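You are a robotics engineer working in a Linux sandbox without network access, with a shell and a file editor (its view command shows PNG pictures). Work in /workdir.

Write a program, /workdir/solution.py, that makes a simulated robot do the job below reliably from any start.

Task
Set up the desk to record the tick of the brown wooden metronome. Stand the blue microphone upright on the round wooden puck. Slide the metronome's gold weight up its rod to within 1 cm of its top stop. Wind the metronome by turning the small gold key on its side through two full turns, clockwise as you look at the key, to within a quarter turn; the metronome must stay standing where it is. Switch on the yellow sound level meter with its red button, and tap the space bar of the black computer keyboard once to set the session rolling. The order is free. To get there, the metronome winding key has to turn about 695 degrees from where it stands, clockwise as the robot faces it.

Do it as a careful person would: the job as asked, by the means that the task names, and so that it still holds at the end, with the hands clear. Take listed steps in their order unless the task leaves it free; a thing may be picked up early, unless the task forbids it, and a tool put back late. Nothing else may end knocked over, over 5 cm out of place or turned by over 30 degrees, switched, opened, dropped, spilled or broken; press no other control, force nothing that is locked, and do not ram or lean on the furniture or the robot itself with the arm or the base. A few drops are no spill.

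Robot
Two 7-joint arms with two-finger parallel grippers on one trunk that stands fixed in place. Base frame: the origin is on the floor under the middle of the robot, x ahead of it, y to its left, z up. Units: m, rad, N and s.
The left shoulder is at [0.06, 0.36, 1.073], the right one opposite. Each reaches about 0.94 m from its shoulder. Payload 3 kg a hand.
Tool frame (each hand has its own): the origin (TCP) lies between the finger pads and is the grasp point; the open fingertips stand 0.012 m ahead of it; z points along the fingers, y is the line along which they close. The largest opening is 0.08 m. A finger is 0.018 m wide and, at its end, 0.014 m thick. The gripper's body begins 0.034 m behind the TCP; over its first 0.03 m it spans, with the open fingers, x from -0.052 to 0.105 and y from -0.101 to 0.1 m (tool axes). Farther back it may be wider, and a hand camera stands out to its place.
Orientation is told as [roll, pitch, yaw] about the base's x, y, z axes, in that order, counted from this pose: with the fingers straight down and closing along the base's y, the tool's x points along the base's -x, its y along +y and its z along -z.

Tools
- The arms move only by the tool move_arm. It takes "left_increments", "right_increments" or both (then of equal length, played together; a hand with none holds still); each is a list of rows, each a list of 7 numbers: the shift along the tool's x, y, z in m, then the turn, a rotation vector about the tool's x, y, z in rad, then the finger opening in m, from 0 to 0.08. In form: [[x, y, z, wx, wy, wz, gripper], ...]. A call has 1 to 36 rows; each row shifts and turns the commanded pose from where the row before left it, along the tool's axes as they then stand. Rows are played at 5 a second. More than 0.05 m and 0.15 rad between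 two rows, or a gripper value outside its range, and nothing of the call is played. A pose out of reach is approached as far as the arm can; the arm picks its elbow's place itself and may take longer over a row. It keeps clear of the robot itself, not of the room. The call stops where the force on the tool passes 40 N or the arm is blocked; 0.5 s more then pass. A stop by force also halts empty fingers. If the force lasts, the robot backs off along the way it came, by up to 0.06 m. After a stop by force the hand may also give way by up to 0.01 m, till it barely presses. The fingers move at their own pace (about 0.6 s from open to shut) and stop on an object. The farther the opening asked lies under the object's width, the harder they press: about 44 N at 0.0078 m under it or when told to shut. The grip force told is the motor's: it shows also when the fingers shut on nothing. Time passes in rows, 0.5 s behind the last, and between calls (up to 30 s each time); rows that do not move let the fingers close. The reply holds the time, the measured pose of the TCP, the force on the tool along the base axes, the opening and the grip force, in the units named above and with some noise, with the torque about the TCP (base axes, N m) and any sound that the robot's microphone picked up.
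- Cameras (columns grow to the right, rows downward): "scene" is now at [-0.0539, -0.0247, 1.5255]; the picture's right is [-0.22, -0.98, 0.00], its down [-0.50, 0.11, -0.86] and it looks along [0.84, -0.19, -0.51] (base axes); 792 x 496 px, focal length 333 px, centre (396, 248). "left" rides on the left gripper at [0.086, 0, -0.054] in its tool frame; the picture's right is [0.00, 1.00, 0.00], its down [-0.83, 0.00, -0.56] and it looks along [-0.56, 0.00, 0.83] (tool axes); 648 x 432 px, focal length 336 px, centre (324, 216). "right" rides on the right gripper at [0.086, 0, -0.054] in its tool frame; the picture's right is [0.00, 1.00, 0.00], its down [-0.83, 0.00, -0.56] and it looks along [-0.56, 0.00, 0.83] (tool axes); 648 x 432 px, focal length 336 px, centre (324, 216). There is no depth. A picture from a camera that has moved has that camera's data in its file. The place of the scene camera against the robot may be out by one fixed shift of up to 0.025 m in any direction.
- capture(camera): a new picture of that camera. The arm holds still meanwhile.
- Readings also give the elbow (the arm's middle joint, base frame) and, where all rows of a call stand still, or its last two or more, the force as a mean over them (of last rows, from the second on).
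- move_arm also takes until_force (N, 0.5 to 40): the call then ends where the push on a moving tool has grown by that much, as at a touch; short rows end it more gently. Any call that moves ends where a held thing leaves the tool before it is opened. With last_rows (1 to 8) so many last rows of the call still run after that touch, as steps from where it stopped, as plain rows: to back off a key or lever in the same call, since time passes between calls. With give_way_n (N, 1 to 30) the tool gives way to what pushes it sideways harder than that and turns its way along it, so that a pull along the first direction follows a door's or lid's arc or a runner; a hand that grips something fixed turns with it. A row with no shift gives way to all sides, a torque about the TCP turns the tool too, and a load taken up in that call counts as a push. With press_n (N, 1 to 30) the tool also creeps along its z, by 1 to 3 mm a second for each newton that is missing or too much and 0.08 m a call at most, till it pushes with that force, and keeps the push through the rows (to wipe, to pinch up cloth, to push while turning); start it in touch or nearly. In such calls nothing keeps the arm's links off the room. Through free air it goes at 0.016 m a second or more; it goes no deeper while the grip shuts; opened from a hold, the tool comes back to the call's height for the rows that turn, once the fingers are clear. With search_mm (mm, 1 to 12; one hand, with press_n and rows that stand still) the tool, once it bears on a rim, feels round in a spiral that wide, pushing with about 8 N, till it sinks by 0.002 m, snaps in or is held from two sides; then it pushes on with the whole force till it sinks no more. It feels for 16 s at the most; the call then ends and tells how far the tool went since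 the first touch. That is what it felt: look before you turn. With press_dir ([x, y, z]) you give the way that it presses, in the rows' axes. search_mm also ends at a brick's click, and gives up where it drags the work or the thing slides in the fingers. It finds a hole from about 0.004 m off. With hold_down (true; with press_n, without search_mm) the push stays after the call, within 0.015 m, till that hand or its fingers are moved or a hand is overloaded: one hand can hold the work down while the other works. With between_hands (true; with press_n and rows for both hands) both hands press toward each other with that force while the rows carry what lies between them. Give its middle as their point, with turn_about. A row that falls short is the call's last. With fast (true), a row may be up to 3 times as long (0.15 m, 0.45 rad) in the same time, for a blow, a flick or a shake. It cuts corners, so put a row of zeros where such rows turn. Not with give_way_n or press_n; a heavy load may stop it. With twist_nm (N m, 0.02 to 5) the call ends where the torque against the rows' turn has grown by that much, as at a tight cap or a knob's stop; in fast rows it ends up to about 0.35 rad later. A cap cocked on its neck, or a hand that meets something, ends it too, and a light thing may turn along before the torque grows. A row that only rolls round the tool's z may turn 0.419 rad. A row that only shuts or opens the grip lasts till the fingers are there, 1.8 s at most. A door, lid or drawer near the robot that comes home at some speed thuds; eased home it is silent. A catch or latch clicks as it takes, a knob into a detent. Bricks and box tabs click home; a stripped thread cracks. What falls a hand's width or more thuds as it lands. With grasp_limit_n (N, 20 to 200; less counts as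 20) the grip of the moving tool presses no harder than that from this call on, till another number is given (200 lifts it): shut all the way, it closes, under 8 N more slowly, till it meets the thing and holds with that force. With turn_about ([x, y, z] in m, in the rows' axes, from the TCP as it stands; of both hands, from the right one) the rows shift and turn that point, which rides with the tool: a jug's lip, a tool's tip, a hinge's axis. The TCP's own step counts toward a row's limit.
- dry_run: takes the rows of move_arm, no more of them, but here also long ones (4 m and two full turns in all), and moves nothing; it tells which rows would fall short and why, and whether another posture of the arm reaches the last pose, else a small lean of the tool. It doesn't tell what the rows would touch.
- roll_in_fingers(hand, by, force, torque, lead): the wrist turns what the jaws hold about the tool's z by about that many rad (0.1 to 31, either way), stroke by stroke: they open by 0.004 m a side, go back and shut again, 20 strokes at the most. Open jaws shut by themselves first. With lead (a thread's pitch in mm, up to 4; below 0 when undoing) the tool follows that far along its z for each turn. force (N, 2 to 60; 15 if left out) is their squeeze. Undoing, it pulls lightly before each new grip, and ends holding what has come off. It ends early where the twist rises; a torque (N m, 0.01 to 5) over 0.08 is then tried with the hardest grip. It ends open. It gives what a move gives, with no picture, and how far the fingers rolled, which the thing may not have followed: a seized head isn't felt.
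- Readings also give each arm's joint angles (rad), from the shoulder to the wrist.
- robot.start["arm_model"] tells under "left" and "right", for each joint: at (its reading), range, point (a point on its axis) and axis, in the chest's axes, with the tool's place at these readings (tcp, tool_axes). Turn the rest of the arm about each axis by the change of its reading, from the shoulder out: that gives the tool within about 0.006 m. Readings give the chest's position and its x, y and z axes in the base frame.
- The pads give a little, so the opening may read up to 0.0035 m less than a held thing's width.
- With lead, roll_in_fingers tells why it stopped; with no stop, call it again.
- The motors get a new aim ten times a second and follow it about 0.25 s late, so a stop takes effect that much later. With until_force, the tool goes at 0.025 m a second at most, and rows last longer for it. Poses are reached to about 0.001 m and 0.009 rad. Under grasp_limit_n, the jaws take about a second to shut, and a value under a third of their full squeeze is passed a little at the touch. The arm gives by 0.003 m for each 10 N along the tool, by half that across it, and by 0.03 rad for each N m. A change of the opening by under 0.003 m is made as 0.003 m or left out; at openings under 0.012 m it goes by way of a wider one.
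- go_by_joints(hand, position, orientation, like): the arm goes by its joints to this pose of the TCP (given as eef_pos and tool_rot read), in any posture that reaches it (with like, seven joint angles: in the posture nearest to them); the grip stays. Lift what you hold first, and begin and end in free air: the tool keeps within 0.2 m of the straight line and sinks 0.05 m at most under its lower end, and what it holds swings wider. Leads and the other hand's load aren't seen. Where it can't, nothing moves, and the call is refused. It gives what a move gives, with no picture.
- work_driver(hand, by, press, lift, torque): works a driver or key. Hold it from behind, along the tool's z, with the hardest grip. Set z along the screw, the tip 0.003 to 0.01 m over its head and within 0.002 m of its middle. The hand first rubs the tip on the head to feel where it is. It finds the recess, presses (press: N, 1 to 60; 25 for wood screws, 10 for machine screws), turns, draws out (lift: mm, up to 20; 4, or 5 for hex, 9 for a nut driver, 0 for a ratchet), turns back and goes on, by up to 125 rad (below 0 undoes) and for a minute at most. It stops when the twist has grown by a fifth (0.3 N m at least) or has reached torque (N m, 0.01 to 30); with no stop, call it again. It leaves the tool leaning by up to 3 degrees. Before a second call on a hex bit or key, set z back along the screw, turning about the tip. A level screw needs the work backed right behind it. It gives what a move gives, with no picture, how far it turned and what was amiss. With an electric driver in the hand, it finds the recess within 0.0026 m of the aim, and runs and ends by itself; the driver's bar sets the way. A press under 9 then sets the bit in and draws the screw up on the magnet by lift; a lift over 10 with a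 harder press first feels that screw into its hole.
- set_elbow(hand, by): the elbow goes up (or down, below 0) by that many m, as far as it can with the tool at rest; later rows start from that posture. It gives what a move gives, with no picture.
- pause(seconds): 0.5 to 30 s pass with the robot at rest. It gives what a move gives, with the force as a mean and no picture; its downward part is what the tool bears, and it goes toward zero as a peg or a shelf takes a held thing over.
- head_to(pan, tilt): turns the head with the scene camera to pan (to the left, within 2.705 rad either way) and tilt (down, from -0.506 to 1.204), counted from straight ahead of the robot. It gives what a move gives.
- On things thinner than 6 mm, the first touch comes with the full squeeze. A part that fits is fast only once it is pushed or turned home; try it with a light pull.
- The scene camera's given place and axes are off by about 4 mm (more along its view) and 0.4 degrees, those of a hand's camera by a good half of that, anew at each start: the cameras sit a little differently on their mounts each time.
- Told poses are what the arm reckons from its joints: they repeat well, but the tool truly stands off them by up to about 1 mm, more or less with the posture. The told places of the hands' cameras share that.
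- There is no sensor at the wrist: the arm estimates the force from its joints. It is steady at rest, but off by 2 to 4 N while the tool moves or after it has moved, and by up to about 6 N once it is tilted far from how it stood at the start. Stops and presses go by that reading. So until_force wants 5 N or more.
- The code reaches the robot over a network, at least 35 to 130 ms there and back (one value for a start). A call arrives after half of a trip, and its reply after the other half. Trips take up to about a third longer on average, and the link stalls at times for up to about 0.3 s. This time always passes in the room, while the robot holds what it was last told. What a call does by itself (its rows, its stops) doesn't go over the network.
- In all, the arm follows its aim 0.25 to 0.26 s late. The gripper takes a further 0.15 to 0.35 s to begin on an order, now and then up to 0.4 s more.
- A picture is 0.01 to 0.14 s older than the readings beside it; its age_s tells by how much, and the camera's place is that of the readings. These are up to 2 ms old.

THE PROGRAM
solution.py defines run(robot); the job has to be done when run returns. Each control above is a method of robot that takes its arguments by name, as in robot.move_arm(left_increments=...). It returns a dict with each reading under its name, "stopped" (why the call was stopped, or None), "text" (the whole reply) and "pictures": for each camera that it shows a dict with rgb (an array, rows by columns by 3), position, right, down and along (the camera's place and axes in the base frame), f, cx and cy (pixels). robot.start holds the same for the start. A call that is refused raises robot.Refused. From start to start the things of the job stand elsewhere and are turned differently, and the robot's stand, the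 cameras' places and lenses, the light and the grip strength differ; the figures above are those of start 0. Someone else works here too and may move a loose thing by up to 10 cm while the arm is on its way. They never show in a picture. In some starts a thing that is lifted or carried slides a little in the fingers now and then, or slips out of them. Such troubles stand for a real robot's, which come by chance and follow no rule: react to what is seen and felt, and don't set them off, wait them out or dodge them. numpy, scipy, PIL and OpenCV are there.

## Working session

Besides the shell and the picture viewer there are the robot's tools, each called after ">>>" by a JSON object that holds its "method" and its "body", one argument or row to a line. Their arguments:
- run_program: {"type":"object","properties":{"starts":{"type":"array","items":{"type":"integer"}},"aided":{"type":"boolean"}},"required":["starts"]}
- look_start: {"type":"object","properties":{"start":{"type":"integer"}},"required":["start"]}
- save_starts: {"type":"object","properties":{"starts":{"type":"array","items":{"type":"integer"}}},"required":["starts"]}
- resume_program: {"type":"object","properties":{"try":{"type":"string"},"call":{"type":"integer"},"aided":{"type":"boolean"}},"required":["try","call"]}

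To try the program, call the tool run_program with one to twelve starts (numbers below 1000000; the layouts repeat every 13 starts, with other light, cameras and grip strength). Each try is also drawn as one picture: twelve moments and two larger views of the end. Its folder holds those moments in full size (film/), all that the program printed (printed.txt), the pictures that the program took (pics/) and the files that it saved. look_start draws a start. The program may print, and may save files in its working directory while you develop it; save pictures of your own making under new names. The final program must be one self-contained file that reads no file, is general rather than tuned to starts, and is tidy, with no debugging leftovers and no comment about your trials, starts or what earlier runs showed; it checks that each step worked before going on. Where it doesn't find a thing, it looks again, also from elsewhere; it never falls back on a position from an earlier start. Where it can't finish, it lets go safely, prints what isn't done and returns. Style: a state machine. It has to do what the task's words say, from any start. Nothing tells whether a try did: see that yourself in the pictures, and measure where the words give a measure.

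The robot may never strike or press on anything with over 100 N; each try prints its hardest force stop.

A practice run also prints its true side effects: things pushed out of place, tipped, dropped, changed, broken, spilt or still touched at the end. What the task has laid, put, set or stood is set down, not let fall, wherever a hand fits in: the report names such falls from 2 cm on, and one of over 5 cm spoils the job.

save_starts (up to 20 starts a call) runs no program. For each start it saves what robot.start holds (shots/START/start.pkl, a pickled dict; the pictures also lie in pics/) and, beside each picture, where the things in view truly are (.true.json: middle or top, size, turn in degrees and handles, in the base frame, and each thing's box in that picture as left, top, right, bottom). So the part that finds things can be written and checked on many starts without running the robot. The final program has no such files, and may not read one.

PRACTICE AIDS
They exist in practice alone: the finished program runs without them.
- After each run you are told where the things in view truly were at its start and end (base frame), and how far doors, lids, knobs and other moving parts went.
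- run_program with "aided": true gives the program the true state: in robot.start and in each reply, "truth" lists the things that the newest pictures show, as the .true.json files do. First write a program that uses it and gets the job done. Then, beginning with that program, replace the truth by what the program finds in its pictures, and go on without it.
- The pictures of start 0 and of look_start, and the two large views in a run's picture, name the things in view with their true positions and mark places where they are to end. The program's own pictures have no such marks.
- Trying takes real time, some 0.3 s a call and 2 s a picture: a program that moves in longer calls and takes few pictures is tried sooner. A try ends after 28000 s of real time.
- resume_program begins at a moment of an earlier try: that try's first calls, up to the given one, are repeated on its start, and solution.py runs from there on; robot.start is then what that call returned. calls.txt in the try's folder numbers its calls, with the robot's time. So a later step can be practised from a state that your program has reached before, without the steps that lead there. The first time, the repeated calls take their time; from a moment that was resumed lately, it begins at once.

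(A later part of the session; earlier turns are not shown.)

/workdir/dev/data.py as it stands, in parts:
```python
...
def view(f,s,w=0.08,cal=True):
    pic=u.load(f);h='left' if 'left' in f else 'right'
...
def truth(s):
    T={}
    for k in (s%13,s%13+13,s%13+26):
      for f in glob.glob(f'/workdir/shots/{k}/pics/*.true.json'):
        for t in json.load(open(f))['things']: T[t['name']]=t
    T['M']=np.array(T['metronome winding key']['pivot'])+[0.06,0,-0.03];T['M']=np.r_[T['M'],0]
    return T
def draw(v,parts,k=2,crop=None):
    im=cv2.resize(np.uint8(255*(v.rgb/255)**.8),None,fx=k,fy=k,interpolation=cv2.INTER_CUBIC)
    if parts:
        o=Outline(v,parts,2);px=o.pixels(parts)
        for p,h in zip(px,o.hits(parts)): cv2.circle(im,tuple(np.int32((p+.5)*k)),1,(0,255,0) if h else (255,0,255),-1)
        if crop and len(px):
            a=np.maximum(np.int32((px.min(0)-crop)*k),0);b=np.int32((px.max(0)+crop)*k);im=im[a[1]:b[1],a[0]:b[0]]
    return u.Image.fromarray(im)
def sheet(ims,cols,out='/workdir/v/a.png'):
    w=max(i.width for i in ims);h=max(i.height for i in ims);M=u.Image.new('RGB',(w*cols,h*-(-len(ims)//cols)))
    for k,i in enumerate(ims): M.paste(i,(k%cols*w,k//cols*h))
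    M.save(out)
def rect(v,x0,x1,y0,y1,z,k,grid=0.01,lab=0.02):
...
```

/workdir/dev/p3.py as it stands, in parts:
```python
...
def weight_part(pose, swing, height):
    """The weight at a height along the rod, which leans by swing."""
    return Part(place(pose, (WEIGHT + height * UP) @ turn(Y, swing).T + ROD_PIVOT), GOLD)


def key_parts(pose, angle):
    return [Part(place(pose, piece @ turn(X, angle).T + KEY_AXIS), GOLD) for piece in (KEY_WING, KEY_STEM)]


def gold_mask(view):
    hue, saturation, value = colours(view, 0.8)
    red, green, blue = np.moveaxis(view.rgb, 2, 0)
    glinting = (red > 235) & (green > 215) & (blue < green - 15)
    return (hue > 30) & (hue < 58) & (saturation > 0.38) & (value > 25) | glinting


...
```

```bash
    def note(self, reply):
        self.tcp = np.array(reply[self.side + "_eef_pos"])
        self.axes = Rotation.from_euler("xyz", reply[self.side + "_tool_rot"]).as_matrix() @ DOWN
        self.width = reply[self.side + "_gripper_width"]
        return reply

    def calibrate(self, picture):
        if self.mount_share < 0.78 and self.width > WIDE - 0.002:
            mount, share = measure_mount(picture, *self.told_mount, self.width)
            if share > self.mount_share:
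                self.mount, self.mount_share = mount, share

    def look(self, hidden=()):
        picture = self.robot.capture(camera=self.side)["pictures"][self.side]
        self.calibrate(picture)
        fingers = finger_parts(FINGER_ROOM, self.width, self.tcp, self.axes)
        return View(picture, self.tcp + self.axes @ self.mount[0], self.axes @ self.mount[1], [*fingers, *hidden])

    def rows(self, poses, step, swing=0.14):
        """Rows that take the tool in straight lines through these poses."""
        tcp, axes, rows = self.tcp, self.axes, []
        for position, target in poses:
            shift, twist = position - tcp, Rotation.from_matrix(axes.T @ target).as_rotvec()
            count = int(max(np.linalg.norm(shift) / step, np.linalg.norm(twist) / swing)) + 1
            for k in range(count):
                now = axes @ Rotation.from_rotvec(twist * k / count).as_matrix()
                rows.append([*(now.T @ shift / count).tolist(), *(twist / count).tolist(), self.opening])
            tcp, axes = position, target
        return rows

    def still(self, count):
        return [[0.0] * 6 + [self.opening]] * count

    def play(self, rows, **options):
        for start in range(0, len(rows), 36):
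            reply = self.note(self.robot.move_arm(**{self.side + "_increments": rows[start:start + 36]}, **options))
            if reply["stopped"]:
                break
        return reply

    def arrived(self, position, axes):
        return bool(np.linalg.norm(self.tcp - position) < 0.005
                    and Rotation.from_matrix(self.axes.T @ axes).magnitude() < 0.04)

    def follow(self, poses, step=0.04, swing=0.14, **options):
        reply = self.play(self.rows(poses, step, swing) + self.still(2), **options)
        need(not reply["stopped"], f"the {self.side} hand was stopped: {reply['stopped']}")
        if not self.arrived(*poses[-1]):
            self.play(self.rows(poses[-1:], 0.01, 0.05) + self.still(2), **options)
        need(self.arrived(*poses[-1]), f"the {self.side} hand does not reach {np.round(poses[-1][0], 3)}")

    def go(self, position, axes=None, **options):
        self.follow([(position, self.axes if axes is None else axes)], **options)

    def travel(self, *poses, **options):
        """Go on through stations in free air."""
        for pose in poses:
            self.go(*pose, **options)
            self.stations.append(pose)

    def swing(self, position, axes, joints):
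        """Go by the joints into the posture nearest to the given one."""
        with warnings.catch_warnings():
            warnings.simplefilter("ignore")
            angles = Rotation.from_matrix(axes @ DOWN.T).as_euler("xyz")
        self.note(self.robot.go_by_joints(hand=self.side, position=position.tolist(),
                                          orientation=angles.tolist(), like=list(joints)))
        need(self.arrived(position, axes), f"the {self.side} arm did not change its posture")

    def grip(self, opening, **options):
        self.opening = opening
        self.play(self.still(4), **options)

    def press(self, depth, force):
        """Push down by up to depth until the force is met, and lift off at once.
        Tells whether something clicked."""
        down = self.rows([(self.tcp - depth * UP, self.axes)], 0.002)
        lift = [[*(self.axes.T @ UP * 0.012).tolist(), 0.0, 0.0, 0.0, self.opening]] * 2
        return "click" in self.play(down + lift, until_force=force, last_rows=2)["text"]

    def retreat(self):
        """Return home by the stations."""
        if self.stations:
            self.go(self.stations[-1][0], step=0.02)
        self.opening = WIDE
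        self.follow([*self.stations[::-1], (self.home, DOWN)])
        self.stations = []

    def search(self, finder, name):
        """Look from one lookout after another until the finder finds its thing."""
        for lookout in self.lookouts:
            self.go(np.array(lookout), DOWN)
            found = finder(self.look())
            if found is not None:
                return found
        raise Setback(f"the {name} is nowhere to be seen")


def leaning(direction, lean, camera_side):
    """Tool axes with the fingers leaning from straight down toward a direction; the
    camera is on that side of the hand (+1) or on the other (-1)."""
    toward = heading(direction)
    return frame(toward * np.sin(lean) - UP * np.cos(lean), camera_side * toward)


E
cat > p5.py <<'E'
# ----------------------------------------------------------------------- job

RIGHT_HOME, LEFT_HOME = (0.52, -0.27, 1.14), (0.55, 0.32, 1.13)
RIGHT_LOOKOUTS = ((0.58, -0.17, 1.15), (0.52, -0.27, 1.17), (0.66, -0.1, 1.12), (0.6, -0.5, 1.17))
LEFT_LOOKOUTS = ((0.6, 0.22, 1.13), (0.52, 0.35, 1.15), (0.66, 0.06, 1.13), (0.66, 0.42, 1.13))
LEFT_SHOULDER = np.array([0.06, 0.36, 1.073])

BUTTON_FORCES = (7.0, 15.0, 28.0)
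LIT = 1.15
WEIGHT_OPENING, KEY_OPENING = 0.034, 0.012
WINDING, LAST_ROLL = np.radians(705), np.radians(140)
LEVEL_HAND_JOINTS = (-0.85, 1.0, 0.7, 2.5, 2.75, 1.55, -0.6)
MIC_GRIP_HEIGHT = MIC_HEIGHT - 0.021
CARRY_HEIGHT = PUCK_HEIGHT + 0.015


def lean_to_reach(points):
    """The least lean of the left hand that keeps its wrist within reach of these points."""
    for lean in np.radians(np.arange(10, 46, 2)):
        sine, cosine = np.sin(lean), np.cos(lean)
        if all(np.hypot(span(p, LEFT_SHOULDER) - 0.207 * sine - 0.088 * cosine,
                        p[2] - LEFT_SHOULDER[2] + 0.207 * cosine - 0.088 * sine) < 0.685 for p in points):
            break
    return lean


def left_axes(point, lean):
    return leaning(bearing(point - LEFT_SHOULDER), lean, -1)


def way_round(keyboard, start, end):
    """The corners by which a microphone gets from start to end without passing over the keyboard."""
    def inside(point, margin):
        local = turn(UP, -keyboard[3]) @ (point - keyboard[:3])
        return all(low - margin < v < high + margin for v, (low, high) in zip(local, KEYBOARD_EXTENT))

    if not any(inside(point, MIC_RADIUS) for point in np.linspace(start, end, 40)):
        return []
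    (_, far), sides = KEYBOARD_EXTENT
    corners = place(keyboard, box((far + 0.04,), np.add(sides, (-0.04, 0.04)), (0,)))
    return [min(corners, key=lambda corner: span(corner, start))]


class Job:
    """The state machine. Each state is a method that does one step, checks it and
    names the next state of its task, or None when the task is done."""

    TASKS = (("switching on the level meter", "approach_meter", 3),
             ("raising the metronome's weight", "approach_weight", 3),
             ("winding the metronome", "approach_key", 3),
             ("standing the microphone on the puck", "approach_microphone", 6),
             ("tapping the space bar", "approach_space_bar", 3))

    def __init__(self, robot):
        self.robot = robot
        self.right = Hand(robot, "right", RIGHT_HOME, RIGHT_LOOKOUTS)
        self.left = Hand(robot, "left", LEFT_HOME, LEFT_LOOKOUTS)
        self.meter = self.metronome = self.puck = self.keyboard = self.mic = None
        self.button_forces = list(BUTTON_FORCES)
        self.swing = self.height = self.lean = self.roll = 0.0
        self.wound, self.wing = 0.0, None
        self.level_station = None
        self.holding_mic = self.tapped = False

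    def run(self):
        undone = [name for name, first, attempts in self.TASKS
                  if not any(self.attempt(name, first) for _ in range(attempts))]
        self.clear_hands()
        print("Not done: " + "; ".join(undone) if undone else "The desk is set up.")

    def attempt(self, name, state):
        if not self.clear_hands():
            return False
        try:
            while state:
                state = getattr(self, state)()
        except (Setback, self.robot.Refused) as trouble:
            print(f"Setback in {name}: {trouble}")
            return False
        return True

    def clear_hands(self):
        """Let go of what is held and bring both hands home."""
        try:
            if self.holding_mic:
                self.put_microphone_down()
            if self.level_station is not None:
                self.leave_key()
            elif 0 < self.right.width < WEIGHT_OPENING and self.right.opening == 0 and self.right.width > 0.01:
                self.right.grip(WEIGHT_OPENING)
            for hand in (self.left, self.right):
                if hand.stations or not hand.arrived(hand.home, DOWN):
                    hand.retreat()
        except (Setback, self.robot.Refused) as trouble:
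            print(f"The hands are not clear: {trouble}")
            return False
        return True

    # The level meter: the near edge of the shut, leaning fingertips presses the button.

    def meter_pose(self, offset):
        axes = leaning(0.0, np.radians(30), 1)
        return self.meter[:3] + offset - axes @ [-0.009, 0, 0.012], axes

    def look_at_meter(self):
        """From close above, place the meter anew; tells whether its display is lit."""
        for _ in range(3):
            self.right.opening = WIDE
            self.right.go(*self.meter_pose([-0.02, 0, 0.09]))
            view = self.right.look()
            expected, self.meter = self.meter, need(find_meter(view), "the meter is out of sight")
            if span(expected, self.meter) < 0.015:
                return display_glow(view, self.meter) > LIT
        raise Setback("the meter does not stay in its place")

    def approach_meter(self):
        self.meter = self.right.search(find_meter, "level meter")
        self.right.travel((self.right.home, turn(UP, 1.6) @ DOWN), self.meter_pose([-0.12, 0, 0.26]))
        self.right.travel(self.meter_pose([-0.02, 0, 0.09]))
        return None if self.look_at_meter() else "press_button"

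    def press_button(self):
        need(bool(self.button_forces), "the red button does not give")
        self.right.opening = 0.0
        self.right.go(*self.meter_pose([0, 0, 0.014]), step=0.012)
        self.right.press(0.024, self.button_forces.pop(0))
        return None if self.look_at_meter() else "press_button"

    # The weight: pinched from the front and lifted along its rod.

    def weight_pose(self, ahead, height):
        point = turn(Y, self.swing) @ (height * UP) + ROD_PIVOT + [0, ahead, 0.004]
        return place(self.metronome, point), turn(UP, self.metronome[3]) @ frame([0, -1, -0.25], UP)

    def look_at_weight(self):
        """Place the metronome and its weight anew; tells whether the weight is up."""
        self.metronome, self.swing, self.height = need(find_weight(self.right.look(), self.metronome),
                                                       "the weight is out of sight")
        return self.height > WEIGHT_TOP_STOP - 0.007

    def approach_weight(self):
        pose = self.metronome = self.right.search(find_metronome, "metronome")
        self.right.opening, self.swing = WEIGHT_OPENING, 0.0
        self.right.travel((place(pose, [-0.08, 0.17, 0.33]), leaning(pose[3] - np.pi / 2, np.radians(45), 1)),
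                          self.weight_pose(0.10, 0.115))
        if self.look_at_weight():
            return None
        self.right.travel(self.weight_pose(0.055, self.height))
        self.look_at_weight()
        return "raise_weight"

    def raise_weight(self):
        hand = self.right
        hand.go(*self.weight_pose(0.007, self.height), step=0.008, until_force=10)
        hand.grip(0.0, grasp_limit_n=20)
        need(0.012 < hand.width < 0.024, "the fingers missed the weight")
        hand.go(*self.weight_pose(0.007, WEIGHT_TOP_STOP - 0.003), step=0.004)
        hand.grip(WEIGHT_OPENING)
        hand.go(*self.weight_pose(0.055, WEIGHT_TOP_STOP - 0.01), step=0.012)
        need(self.look_at_weight(), "the weight is not at the top")

    # The key: the level hand takes its wing, rolls, lets go and rolls back, stroke by stroke.

    def key_pose(self, back, roll):
        axes = turn(UP, self.metronome[3]) @ turn(X, roll) @ frame(X, UP)
        return place(self.metronome, KEY_AXIS - back * X), axes

    def roll_to(self, back, roll, **options):
        rolls = np.linspace(self.roll, roll, int(abs(roll - self.roll) / 2) + 2)[1:]
        self.roll = roll
        self.right.follow([self.key_pose(back, r) for r in rolls], **options)

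    def approach_key(self):
        hand = self.right
        self.metronome = hand.search(find_metronome, "metronome")
        hand.opening, self.roll = KEY_OPENING, 0.0
        hand.travel((np.array([0.42, -0.33, 0.98]), DOWN))
        position, axes = self.key_pose(0.19, 0.0)
        hand.swing(position + 0.06 * UP, axes, LEVEL_HAND_JOINTS)
        self.level_station = hand.tcp, axes
        hand.go(self.key_pose(0.14, 0.0)[0] + 0.03 * UP)
        self.metronome, _ = need(find_key([hand.look()], self.metronome), "the key is out of sight")
        hand.go(*self.key_pose(0.125, 0.0), step=0.01, until_force=15)
        return "measure_key"

    def measure_key(self):
        views = []
        for roll in np.radians([35, -45]):
            self.roll_to(0.122, roll)
            views.append(self.right.look())
        self.metronome, wing = need(find_key(views, self.metronome), "the key is out of sight")
        if self.wing is not None:
            self.wound += wrap(wing - self.wing, np.pi)
        self.wing = wing
        return "turn_key" if self.wound < WINDING - np.radians(25) else None

    def turn_key(self):
        hand = self.right
        first = wrap(self.wing - np.pi / 2 + np.radians(25), np.pi) - np.radians(25)
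        stroke = min(LAST_ROLL - first, WINDING - self.wound)
        self.roll_to(0.108, first)
        hand.go(*self.key_pose(0.085, first), step=0.006, until_force=10)
        hand.grip(0.0)
        need(0.002 < hand.width < 0.006, "the fingers missed the key")
        try:
            self.roll_to(0.085, first + stroke)
        finally:
            rolled = Rotation.from_matrix(self.key_pose(0, first + stroke / 2)[1].T @ hand.axes).as_rotvec()[2]
            self.wound += stroke / 2 + rolled
            self.wing += stroke / 2 + rolled
            self.roll = first + stroke / 2 + rolled
        need(hand.width > 0.002, "the key slipped from the fingers")
        hand.grip(KEY_OPENING)
        hand.go(*self.key_pose(0.122, self.roll), step=0.012)
        return "measure_key"

    def leave_key(self):
        hand = self.right
        if hand.opening != KEY_OPENING:
            hand.grip(KEY_OPENING)
        hand.go(self.key_pose(0.13, 0.0)[0], step=0.012)
        hand.go(*self.key_pose(0.14, 0.0))
        hand.go(*self.level_station)
        hand.swing(*hand.stations[-1], hand.usual_joints)
        self.level_station = None

    # The microphone: taken by its head, carried low and set down by touch.

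    def grasp_pose(self, back, up):
        grip = self.mic.foot + MIC_GRIP_HEIGHT * UP
        self.lean = lean_to_reach([grip, self.puck + (MIC_GRIP_HEIGHT + 0.015) * UP])
        axes = left_axes(grip, self.lean)
        return grip - back * axes[:, 2] + up * UP, axes

    def approach_microphone(self):
        hand = self.left
        self.keyboard = hand.search(find_keyboard, "keyboard")
        self.puck = hand.search(find_puck, "puck")
        if self.microphone_on_puck():
            return None
        self.mic = hand.search(find_microphone, "microphone")
        if self.mic.axis[2] < 0.5:
            return "approach_lying_microphone"
        hand.travel(self.grasp_pose(0.09, 0.06))
        return "aim_at_microphone"

    def aim_at_microphone(self):
        hand = self.left
        for _ in range(4):
            expected, self.mic = self.mic, need(find_microphone(hand.look()), "the microphone is out of sight")
            need(self.mic.axis[2] > 0.5, "the microphone has fallen over")
            if span(expected.foot, self.mic.foot) > 0.012:
                hand.travel(self.grasp_pose(0.09, 0.06))
            elif hand.tcp[2] > self.grasp_pose(0.045, 0.03)[0][2]:
                hand.travel(self.grasp_pose(0.045, 0.015))
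            else:
                return "grasp_microphone"
        raise Setback("the microphone does not stay in its place")

    def grasp_microphone(self):
        hand = self.left
        hand.go(*self.grasp_pose(0.0, 0.0), step=0.008, until_force=10)
        seen = need(find_microphone(hand.look()), "the microphone is not between the fingers")
        need(span(seen.foot, hand.tcp) < 0.008, "the microphone is not between the fingers")
        hand.grip(0.0)
        self.holding_mic = True
        self.mic = standing(hand.tcp[:2])
        self.move_microphone([self.mic.foot + CARRY_HEIGHT * UP])
        return "carry_microphone"

    def move_microphone(self, feet, step=0.012):
        """Take the held microphone upright through these places of its foot, and see how it then sits."""
        hand = self.left
        foot, axis = hand.axes.T @ (self.mic.foot - hand.tcp), hand.axes.T @ self.mic.axis
        upright = turn(unit(np.cross(self.mic.axis, UP) + 1e-9), np.arccos(min(self.mic.axis[2], 1.0))) @ hand.axes
        poses = []
        for target in feet:
            axes = turn(UP, bearing(target - LEFT_SHOULDER) - bearing(upright[:, 1]) + np.pi / 2) @ upright
            poses.append((target - axes @ foot, axes))
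        try:
            hand.follow(poses, step)
        finally:
            self.holding_mic = bool(hand.width > MIC_RADIUS)
            self.mic = Microphone(hand.tcp + hand.axes @ foot, hand.axes @ axis)
        need(self.holding_mic, "the microphone slipped from the fingers")
        self.mic = need(find_held_microphone(hand.look(), self.mic, hand.tcp, hand.axes),
                        "the microphone does not sit well in the fingers")

    def carry_microphone(self):
        level = DESK + CARRY_HEIGHT
        corners = [np.append(corner[:2], level) for corner in way_round(self.keyboard, self.mic.foot, self.puck)]
        for corner in corners:
            self.move_microphone([corner])
        away = (self.mic.foot - self.puck) * [1, 1, 0]
        if np.linalg.norm(away) > 0.11:
            self.move_microphone([np.append((self.puck + 0.1 * unit(away))[:2], level)])
        return "centre_microphone"

    def centre_microphone(self):
        for _ in range(5):
            if self.mic.foot[2] < DESK + CARRY_HEIGHT - 0.005:
                self.move_microphone([np.append(self.mic.foot[:2], DESK + CARRY_HEIGHT)])
            puck = find_puck(self.left.look(mic_parts(self.mic)))
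            self.puck = need(find_puck(self.right.look()) if puck is None else puck, "the puck is out of sight")
            if span(self.puck, self.mic.foot) < 0.008 and self.mic.axis[2] > np.cos(0.06):
                return "set_microphone"
            self.move_microphone([np.append(self.puck[:2], DESK + CARRY_HEIGHT)])
        raise Setback("the microphone does not come to hang over the puck")

    def put_microphone_down(self):
        """Lower the microphone until it touches what is under it, let go and back off."""
        hand = self.left
        before = hand.tcp
        hand.play(hand.rows([(before - (self.mic.foot[2] - DESK + 0.012) * UP, hand.axes)], 0.002), until_force=6)
        self.mic = self.mic._replace(foot=self.mic.foot + hand.tcp - before)
        hand.grip(WIDE)
        self.holding_mic = False
        hand.go(hand.tcp - 0.05 * hand.axes[:, 2], step=0.012)
        hand.stations = [(hand.tcp - 0.04 * hand.axes[:, 2] + 0.08 * UP, hand.axes)]

    def set_microphone(self):
        self.put_microphone_down()
        self.left.retreat()
        self.puck = self.left.search(find_puck, "puck")
        need(self.microphone_on_puck(), "the microphone does not stand on the puck")

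    def microphone_on_puck(self):
        if self.mic is None or span(self.mic.foot, self.puck) > PUCK_RADIUS:
            return False
        mic = confirm_microphone(self.left.look(), standing(self.mic.foot[:2], self.puck[2]))
        return mic is not None and span(mic.foot, self.puck) < PUCK_RADIUS - MIC_RADIUS

    def approach_lying_microphone(self):
        raise Setback("the microphone lies on the desk")

    # The space bar: the far edge of the shut fingertips comes down on its middle.

    def bar_pose(self, back, height):
        return place(self.keyboard, [-0.006 - back, 0, 0.012 + height]), turn(UP, self.keyboard[3]) @ DOWN

    def approach_space_bar(self):
        hand = self.left
        self.keyboard = hand.search(find_keyboard, "keyboard")
        hand.travel(self.bar_pose(0.0, 0.25), self.bar_pose(-0.02, 0.13))
        expected, self.keyboard = self.keyboard, need(find_keyboard(hand.look()), "the keyboard is out of sight")
        need(span(expected, self.keyboard) < 0.008, "the keyboard is not where it was")
        return "tap_space_bar"

    def tap_space_bar(self):
        hand = self.left
        need(not self.tapped, "the space bar gave no click, and a second tap might undo the first")
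        hand.opening = 0.0
        hand.go(*self.bar_pose(0.0, 0.012), step=0.015)
        self.tapped = True
        need(hand.press(0.022, 7.0), "the space bar gave no click")


def run(robot):
    Job(robot).run()
E
cat > tail.py <<'E'


# ---- dev logging
import pickle as _pk, time as _tm
DBG={};_L=[None];_REC=[];_ST=['']
np.set_printoptions(precision=4,suppress=True,linewidth=220)
def _log(*a): print(*a,file=_L[0],flush=True)
def _wrapf(name):
    f=globals()[name]
    def g(*a):
        DBG.clear();t=_tm.process_time();r=f(*a)
        _log('   FIND',name,r,{k:np.round(v,3).tolist() for k,v in DBG.items()},round(_tm.process_time()-t,1))
        _REC[-1]['finds'].append((name,[x for x in a[1:]],r));_pk.dump(_REC,open('views.pkl','wb'));return r
    globals()[name]=g
for _n in [n for n in list(globals()) if n.startswith(('find_','confirm_')) or n=='display_glow']: _wrapf(_n)
_note=Hand.note;_look=Hand.look
def _n2(s,r):
    h=s.side
    _log(' t',r['t'],h,r[h+'_eef_pos'],r[h+'_tool_rot'],'F',r[h+'_force'],'w',r[h+'_gripper_width'],'q',np.round(r[h+'_joint angles'],2).tolist(),r['stopped'] or '',[x for x in r['text'].split('\n') if not x.startswith(('left_','right_','t:','chest','head')) and 'allow a turn' not in x] if r['t'] else '')
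    return _note(s,r)
def _l2(s,hidden=()):
    cap=s.robot.capture;box_={}
    class P:
        def capture(_,**k): box_['r']=cap(**k);return box_['r']
    rb=s.robot;s.robot=P()
    try: v=_look(s,hidden)
    finally: s.robot=rb
    tr=box_['r'].get('truth')
    _REC.append(dict(side=s.side,state=_ST[0],eye=v.eye,axes=v.axes,f=v.f,tcp=s.tcp,tool=s.axes,width=s.width,hidden=[tuple(p) for p in hidden],truth=tr,finds=[]))
    _log('  LOOK',len(_REC)-1,s.side,round(s.mount_share,2),[(x['name'][-10:],x['centre'],x.get('now',x.get('tilt'))) for x in tr or [] if any(k in x['name'] for k in (('weight','winding','power') if s.side=='right' else ('ribbon','puck','space')))])
    return v
Hand.note=_n2;Hand.look=_l2
def _wraps(name):
    f=getattr(Job,name)
    def g(s):
        _ST[0]=name;_log('STATE',name,'wound',round(np.degrees(s.wound),1))
        try: return f(s)
        except Exception as e: _log('   !!',repr(e));raise
    setattr(Job,name,g)
for _n in [n for n in vars(Job) if n.startswith(('approach_','press_','raise_','measure_','turn_','aim_','grasp_m','carry_','centre_','set_','tap_','leave_','clear_','lift_','right_'))]: _wraps(_n)
_run=run
def run(robot):
    _L[0]=open('log.txt','w');_run(robot)
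E
cat > build.sh <<'E'
#!/bin/sh
# build.sh dev|final
cd /workdir/dev
if [ "$1" = final ]; then cat p[0-9].py | grep -v 'DBG' > ../solution.py; else cat p[0-9].py tail.py > ../solution.py; fi
python3 -m py_compile ../solution.py && wc -l ../solution.py
E
chmod +x build.sh
python3 - <<'E'
s=open('/workdir/dev/tail.py').read()
s=s.replace("_REC[-1]['finds'].append((name,[x for x in a[1:]],r))","_REC[-1]['finds'].append((name,[tuple(x) if isinstance(x,tuple) else x for x in a[1:]],tuple(r) if isinstance(r,tuple) else r))")
open('/workdir/dev/tail.py','w').write(s)
s=open('/workdir/dev/data.py').read()
s=s.replace("measure_mount(pic,*toolof(pic),0.0799)","measure_mount(pic,CAMP,CA,0.0799)")
a=s.index("    m=mount(s,h,None");b=s.index("def shot(")
s=s[:a]+"""    m=mount(s,h,None if os.path.exists(f'/workdir/shots/{s}') else os.path.dirname(f))[0];t,R=toolof(pic)
    return View(pic,t+R@m[0],R@m[1],finger_parts(FINGER_ROOM,w,t,R))
def runviews(d):
    rec=pickle.load(open(d+'/views.pkl','rb'));fs=[f for f in sorted(glob.glob(d+'/pics/*.png')) if '/000_' not in f and 'scene' not in f]
    for r,f in zip(rec,fs[-len(rec):] if len(fs)>len(rec)+1 else fs):
        r['file']=f;r['T']={t['name']:t for t in r['truth'] or []}
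        r['view']=lambda r=r:View(u.load(r['file']),r['eye'],r['axes'],finger_parts(FINGER_ROOM,r['width'],r['tcp'],r['tool'])+[Part(*p) for p in r['hidden']])
    return rec
"""+s[b:]
open('/workdir/dev/data.py','w').write(s)
E
rm mounts.pkl; ./build.sh dev
cat > t10.py <<'E'
from data import *
R='/workdir/runs/'
def D(): 
    r={k:np.round(v,2).tolist() for k,v in DBG.items()};DBG.clear();return r
M=np.array([0.70,-0.33,0.76,0]);G=M+[.003,-.003,0,.02]
for r,n,w in (('003_start0','018',.08),('003_start0','020',.036),('004_start0','019',.034)): print(n,find_weight(view(R+f'{r}/pics/{n}_right.png',0,w),G),D())
for L in ([('003_start0','030',.025)],[('003_start0','032',.012)],[('003_start0','032',.012),('004_start0','026',.011)],[('004_start0','042',.012)]):
    r=find_key([view(R+f'{r}/pics/{n}_right.png',0,w) for r,n,w in L],G);print(L,r and (r[0],np.degrees(r[1])),D())
for s in range(2,12):
    T=truth(s);v=view(R+f'006_start{s}/pics/004_left.png',s);m=find_microphone(v);d=D();k=find_keyboard(v)
    print(s,m and ((m.foot-T['ribbon microphone']['centre'])[:2]*1e3).round(1),m and m.axis,d,None if k is None else ((k-np.r_[T['space bar']['handles'][0],0])*[1e3,1e3,1e3,57.3]).round(1),D())
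for n in ('033','035'): print(find_microphone(view(R+f'006_start9/pics/{n}_left.png',9)),D())
for s in range(33):
    p=find_metronome(shot(s,'right'));print(s,None if p is None else ((p-truth(s)['M'])*[1e3,1e3,1e3,57.3]).round(0),D(),end=' | ' if s%2==0 else '\n')
E
python3 t10.py
```

```text
1165 ../solution.py
018 None {}
020 None {}
019 None {}
[('003_start0', '030', 0.025)] (array([ 0.7004, -0.3301,  0.7593, -0.0054]), np.float64(20.118738733019367)) {'covered': 0.74, 'share': 0.64}
[('003_start0', '032', 0.012)] (array([ 0.7   , -0.3296,  0.7596, -0.0043]), np.float64(15.892334894759141)) {'covered': 0.68, 'share': 0.6}
[('003_start0', '032', 0.012), ('004_start0', '026', 0.011)] (array([ 0.6997, -0.3299,  0.7598, -0.0135]), np.float64(20.869958359465937)) {'covered': 0.58, 'share': 0.55}
[('004_start0', '042', 0.012)] (array([ 0.6998, -0.3298,  0.7598, -0.018 ]), np.float64(42.38242197379818)) {'covered': 0.47, 'share': 0.67}
2 [ 0.1 -1. ] [0. 0. 1.] {'covered': 0.92, 'share': 0.92} [-0.  -0.5  0.  -0.9] {'score': 0.38}
3 [-1.2  1.6] [0. 0. 1.] {'covered': 0.71, 'share': 0.86} [-0.5  1.1  0.  -0.5] {'score': 0.4}
4 [-0.6  0.9] [0. 0. 1.] {'covered': 0.93, 'share': 0.96} [-4.8  2.1  0.   0.5] {'score': 0.26}
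5 [-1.   0.1] [0. 0. 1.] {'covered': 0.93, 'share': 0.89} [-6.1  1.   0.   0.4] {'score': 0.25}
6 [0.2 0.3] [0. 0. 1.] {'covered': 0.95, 'share': 0.92} [-5.4  1.5  0.   0.4] {'score': 0.26}
7 [-1.4 -1.1] [0. 0. 1.] {'covered': 0.93, 'share': 0.91} [-6.6  0.3  0.   0.5] {'score': 0.23}
8 [ 0.8 -1.6] [0. 0. 1.] {'covered': 0.95, 'share': 0.88} [-5.   0.3  0.   0.3] {'score': 0.25}
9 [1.4 0.2] [0. 0. 1.] {'covered': 0.94, 'share': 0.9} [ 0.9  0.7  0.  -1. ] {'score': 0.28}
10 [-0.6  0.7] [0. 0. 1.] {'covered': 0.95, 'share': 0.9} [-5.3  1.8  0.   0.5] {'score': 0.27}
11 [-4.3 -0.8] [0. 0. 1.] {'covered': 0.75, 'share': 0.94} [-2.1  1.6  0.  -0.9] {'score': 0.29}
Microphone(foot=array([0.8179, 0.143 , 0.781 ]), axis=array([0.4005, 0.9163, 0.    ])) {'covered': 0.83, 'share': 0.66}
Microphone(foot=array([0.8177, 0.1419, 0.781 ]), axis=array([0.3872, 0.922 , 0.    ])) {'covered': 0.81, 'share': 0.7}
0 [-2.  1.  0.  0.] {'covered': 0.9, 'share': 0.77, 'key': 0.54} | 1 [-1.  3.  0.  1.] {'covered': 0.83, 'share': 0.82, 'key': 0.43}
2 [2. 3. 0. 1.] {'covered': 0.85, 'share': 0.81, 'key': 0.61} | 3 [-3. -2.  0.  1.] {'covered': 0.82, 'share': 0.79, 'key': 0.43}
4 [ 1.  1.  0. -0.] {'covered': 0.86, 'share': 0.76, 'key': 0.55} | 5 [4. 3. 0. 0.] {'covered': 0.87, 'share': 0.85, 'key': 0.44}
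6 [1. 3. 0. 0.] {'covered': 0.84, 'share': 0.78, 'key': 0.6} | 7 [-1.  0.  0. -0.] {'covered': 0.84, 'share': 0.76, 'key': 0.57}
8 [-1.  1.  0.  0.] {'covered': 0.85, 'share': 0.78, 'key': 0.64} | 9 [2. 1. 0. 0.] {'covered': 0.81, 'share': 0.78, 'key': 0.65}
10 [ 2.  1.  0. -0.] {'covered': 0.84, 'share': 0.74, 'key': 0.66} | 11 [ 2.  2.  0. -0.] {'covered': 0.77, 'share': 0.9, 'key': 0.58}
12 [-1. -0.  0.  0.] {'covered': 0.9, 'share': 0.78, 'key': 0.65} | 13 [-1.  4.  0.  0.] {'covered': 0.83, 'share': 0.8, 'key': 0.53}
14 [2. 0. 0. 1.] {'covered': 0.83, 'share': 0.84, 'key': 0.56} | 15 [-3. -0.  0.  2.] {'covered': 0.85, 'share': 0.64, 'key': 0.39}
16 [ 1. -1.  0.  0.] {'covered': 0.82, 'share': 0.88, 'key': 0.63} | 17 [0. 3. 0. 0.] {'covered': 0.87, 'share': 0.76, 'key': 0.57}
18 None {} | 19 [ 2. -0.  0.  1.] {'covered': 0.84, 'share': 0.74, 'key': 0.45}
20 [ 2.  1.  0. -0.] {'covered': 0.78, 'share': 0.9, 'key': 0.63} | 21 [1. 4. 0. 0.] {'covered': 0.79, 'share': 0.87, 'key': 0.68}
22 [-1.  2.  0. -0.] {'covered': 0.83, 'share': 0.78, 'key': 0.64} | 23 [-1.  1.  0.  0.] {'covered': 0.86, 'share': 0.81, 'key': 0.55}
24 [-0.  2.  0.  1.] {'covered': 0.78, 'share': 0.7, 'key': 0.58} | 25 [-0. -1.  0.  0.] {'covered': 0.92, 'share': 0.74, 'key': 0.59}
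26 [ 1.  1.  0. -0.] {'covered': 0.78, 'share': 0.84, 'key': 0.59} | 27 [-0. -2.  0. -0.] {'covered': 0.81, 'share': 0.69, 'key': 0.37}
28 [2. 2. 0. 0.] {'covered': 0.81, 'share': 0.73, 'key': 0.57} | 29 [1. 1. 0. 1.] {'covered': 0.86, 'share': 0.8, 'key': 0.56}
30 [2. 3. 0. 0.] {'covered': 0.86, 'share': 0.79, 'key': 0.53} | 31 [ 0.  3.  0. -0.] {'covered': 0.84, 'share': 0.83, 'key': 0.71}
32 [ 1. -0.  0.  1.] {'covered': 0.8, 'share': 0.82, 'key': 0.32} | 
```

```bash
cd /workdir/dev; cat > t11.py <<'E'
from data import *
R='/workdir/runs/'
M=np.array([0.70,-0.33,0.76,0]);ims=[]
for r,n,w in (('003_start0','018',.08),('003_start0','020',.036),('004_start0','019',.034)):
    v=view(R+f'{r}/pics/{n}_right.png',0,w);P=[weight_part(M,0,0.1 if r[2]=='3' else .132)]
    ims.append(draw(v,P,4,25).resize((380,330)))
    v.rgb=v.rgb*(0.4+0.6*gold_mask(v)[...,None]);ims.append(draw(v,P,4,25).resize((380,330)))
for r,n,w in (('003_start0','032',.012),('004_start0','026',.011)):
    v=view(R+f'{r}/pics/{n}_right.png',0,w);ims.append(draw(v,key_parts(M,np.radians(25)),4,15).resize((380,330)))
sheet(ims,4)
T=truth(7);b=T['space bar']['handles'][0]
sheet([rect(view(R+f'006_start{s}/pics/004_left.png',s),b[0]-.03,b[0]+.12,b[1]-.2,b[1]+.15,0.79,3.5) for s in (7,5)],1,'/workdir/v/b.png')
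E
python3 t11.py
```

```text
(no output)
```

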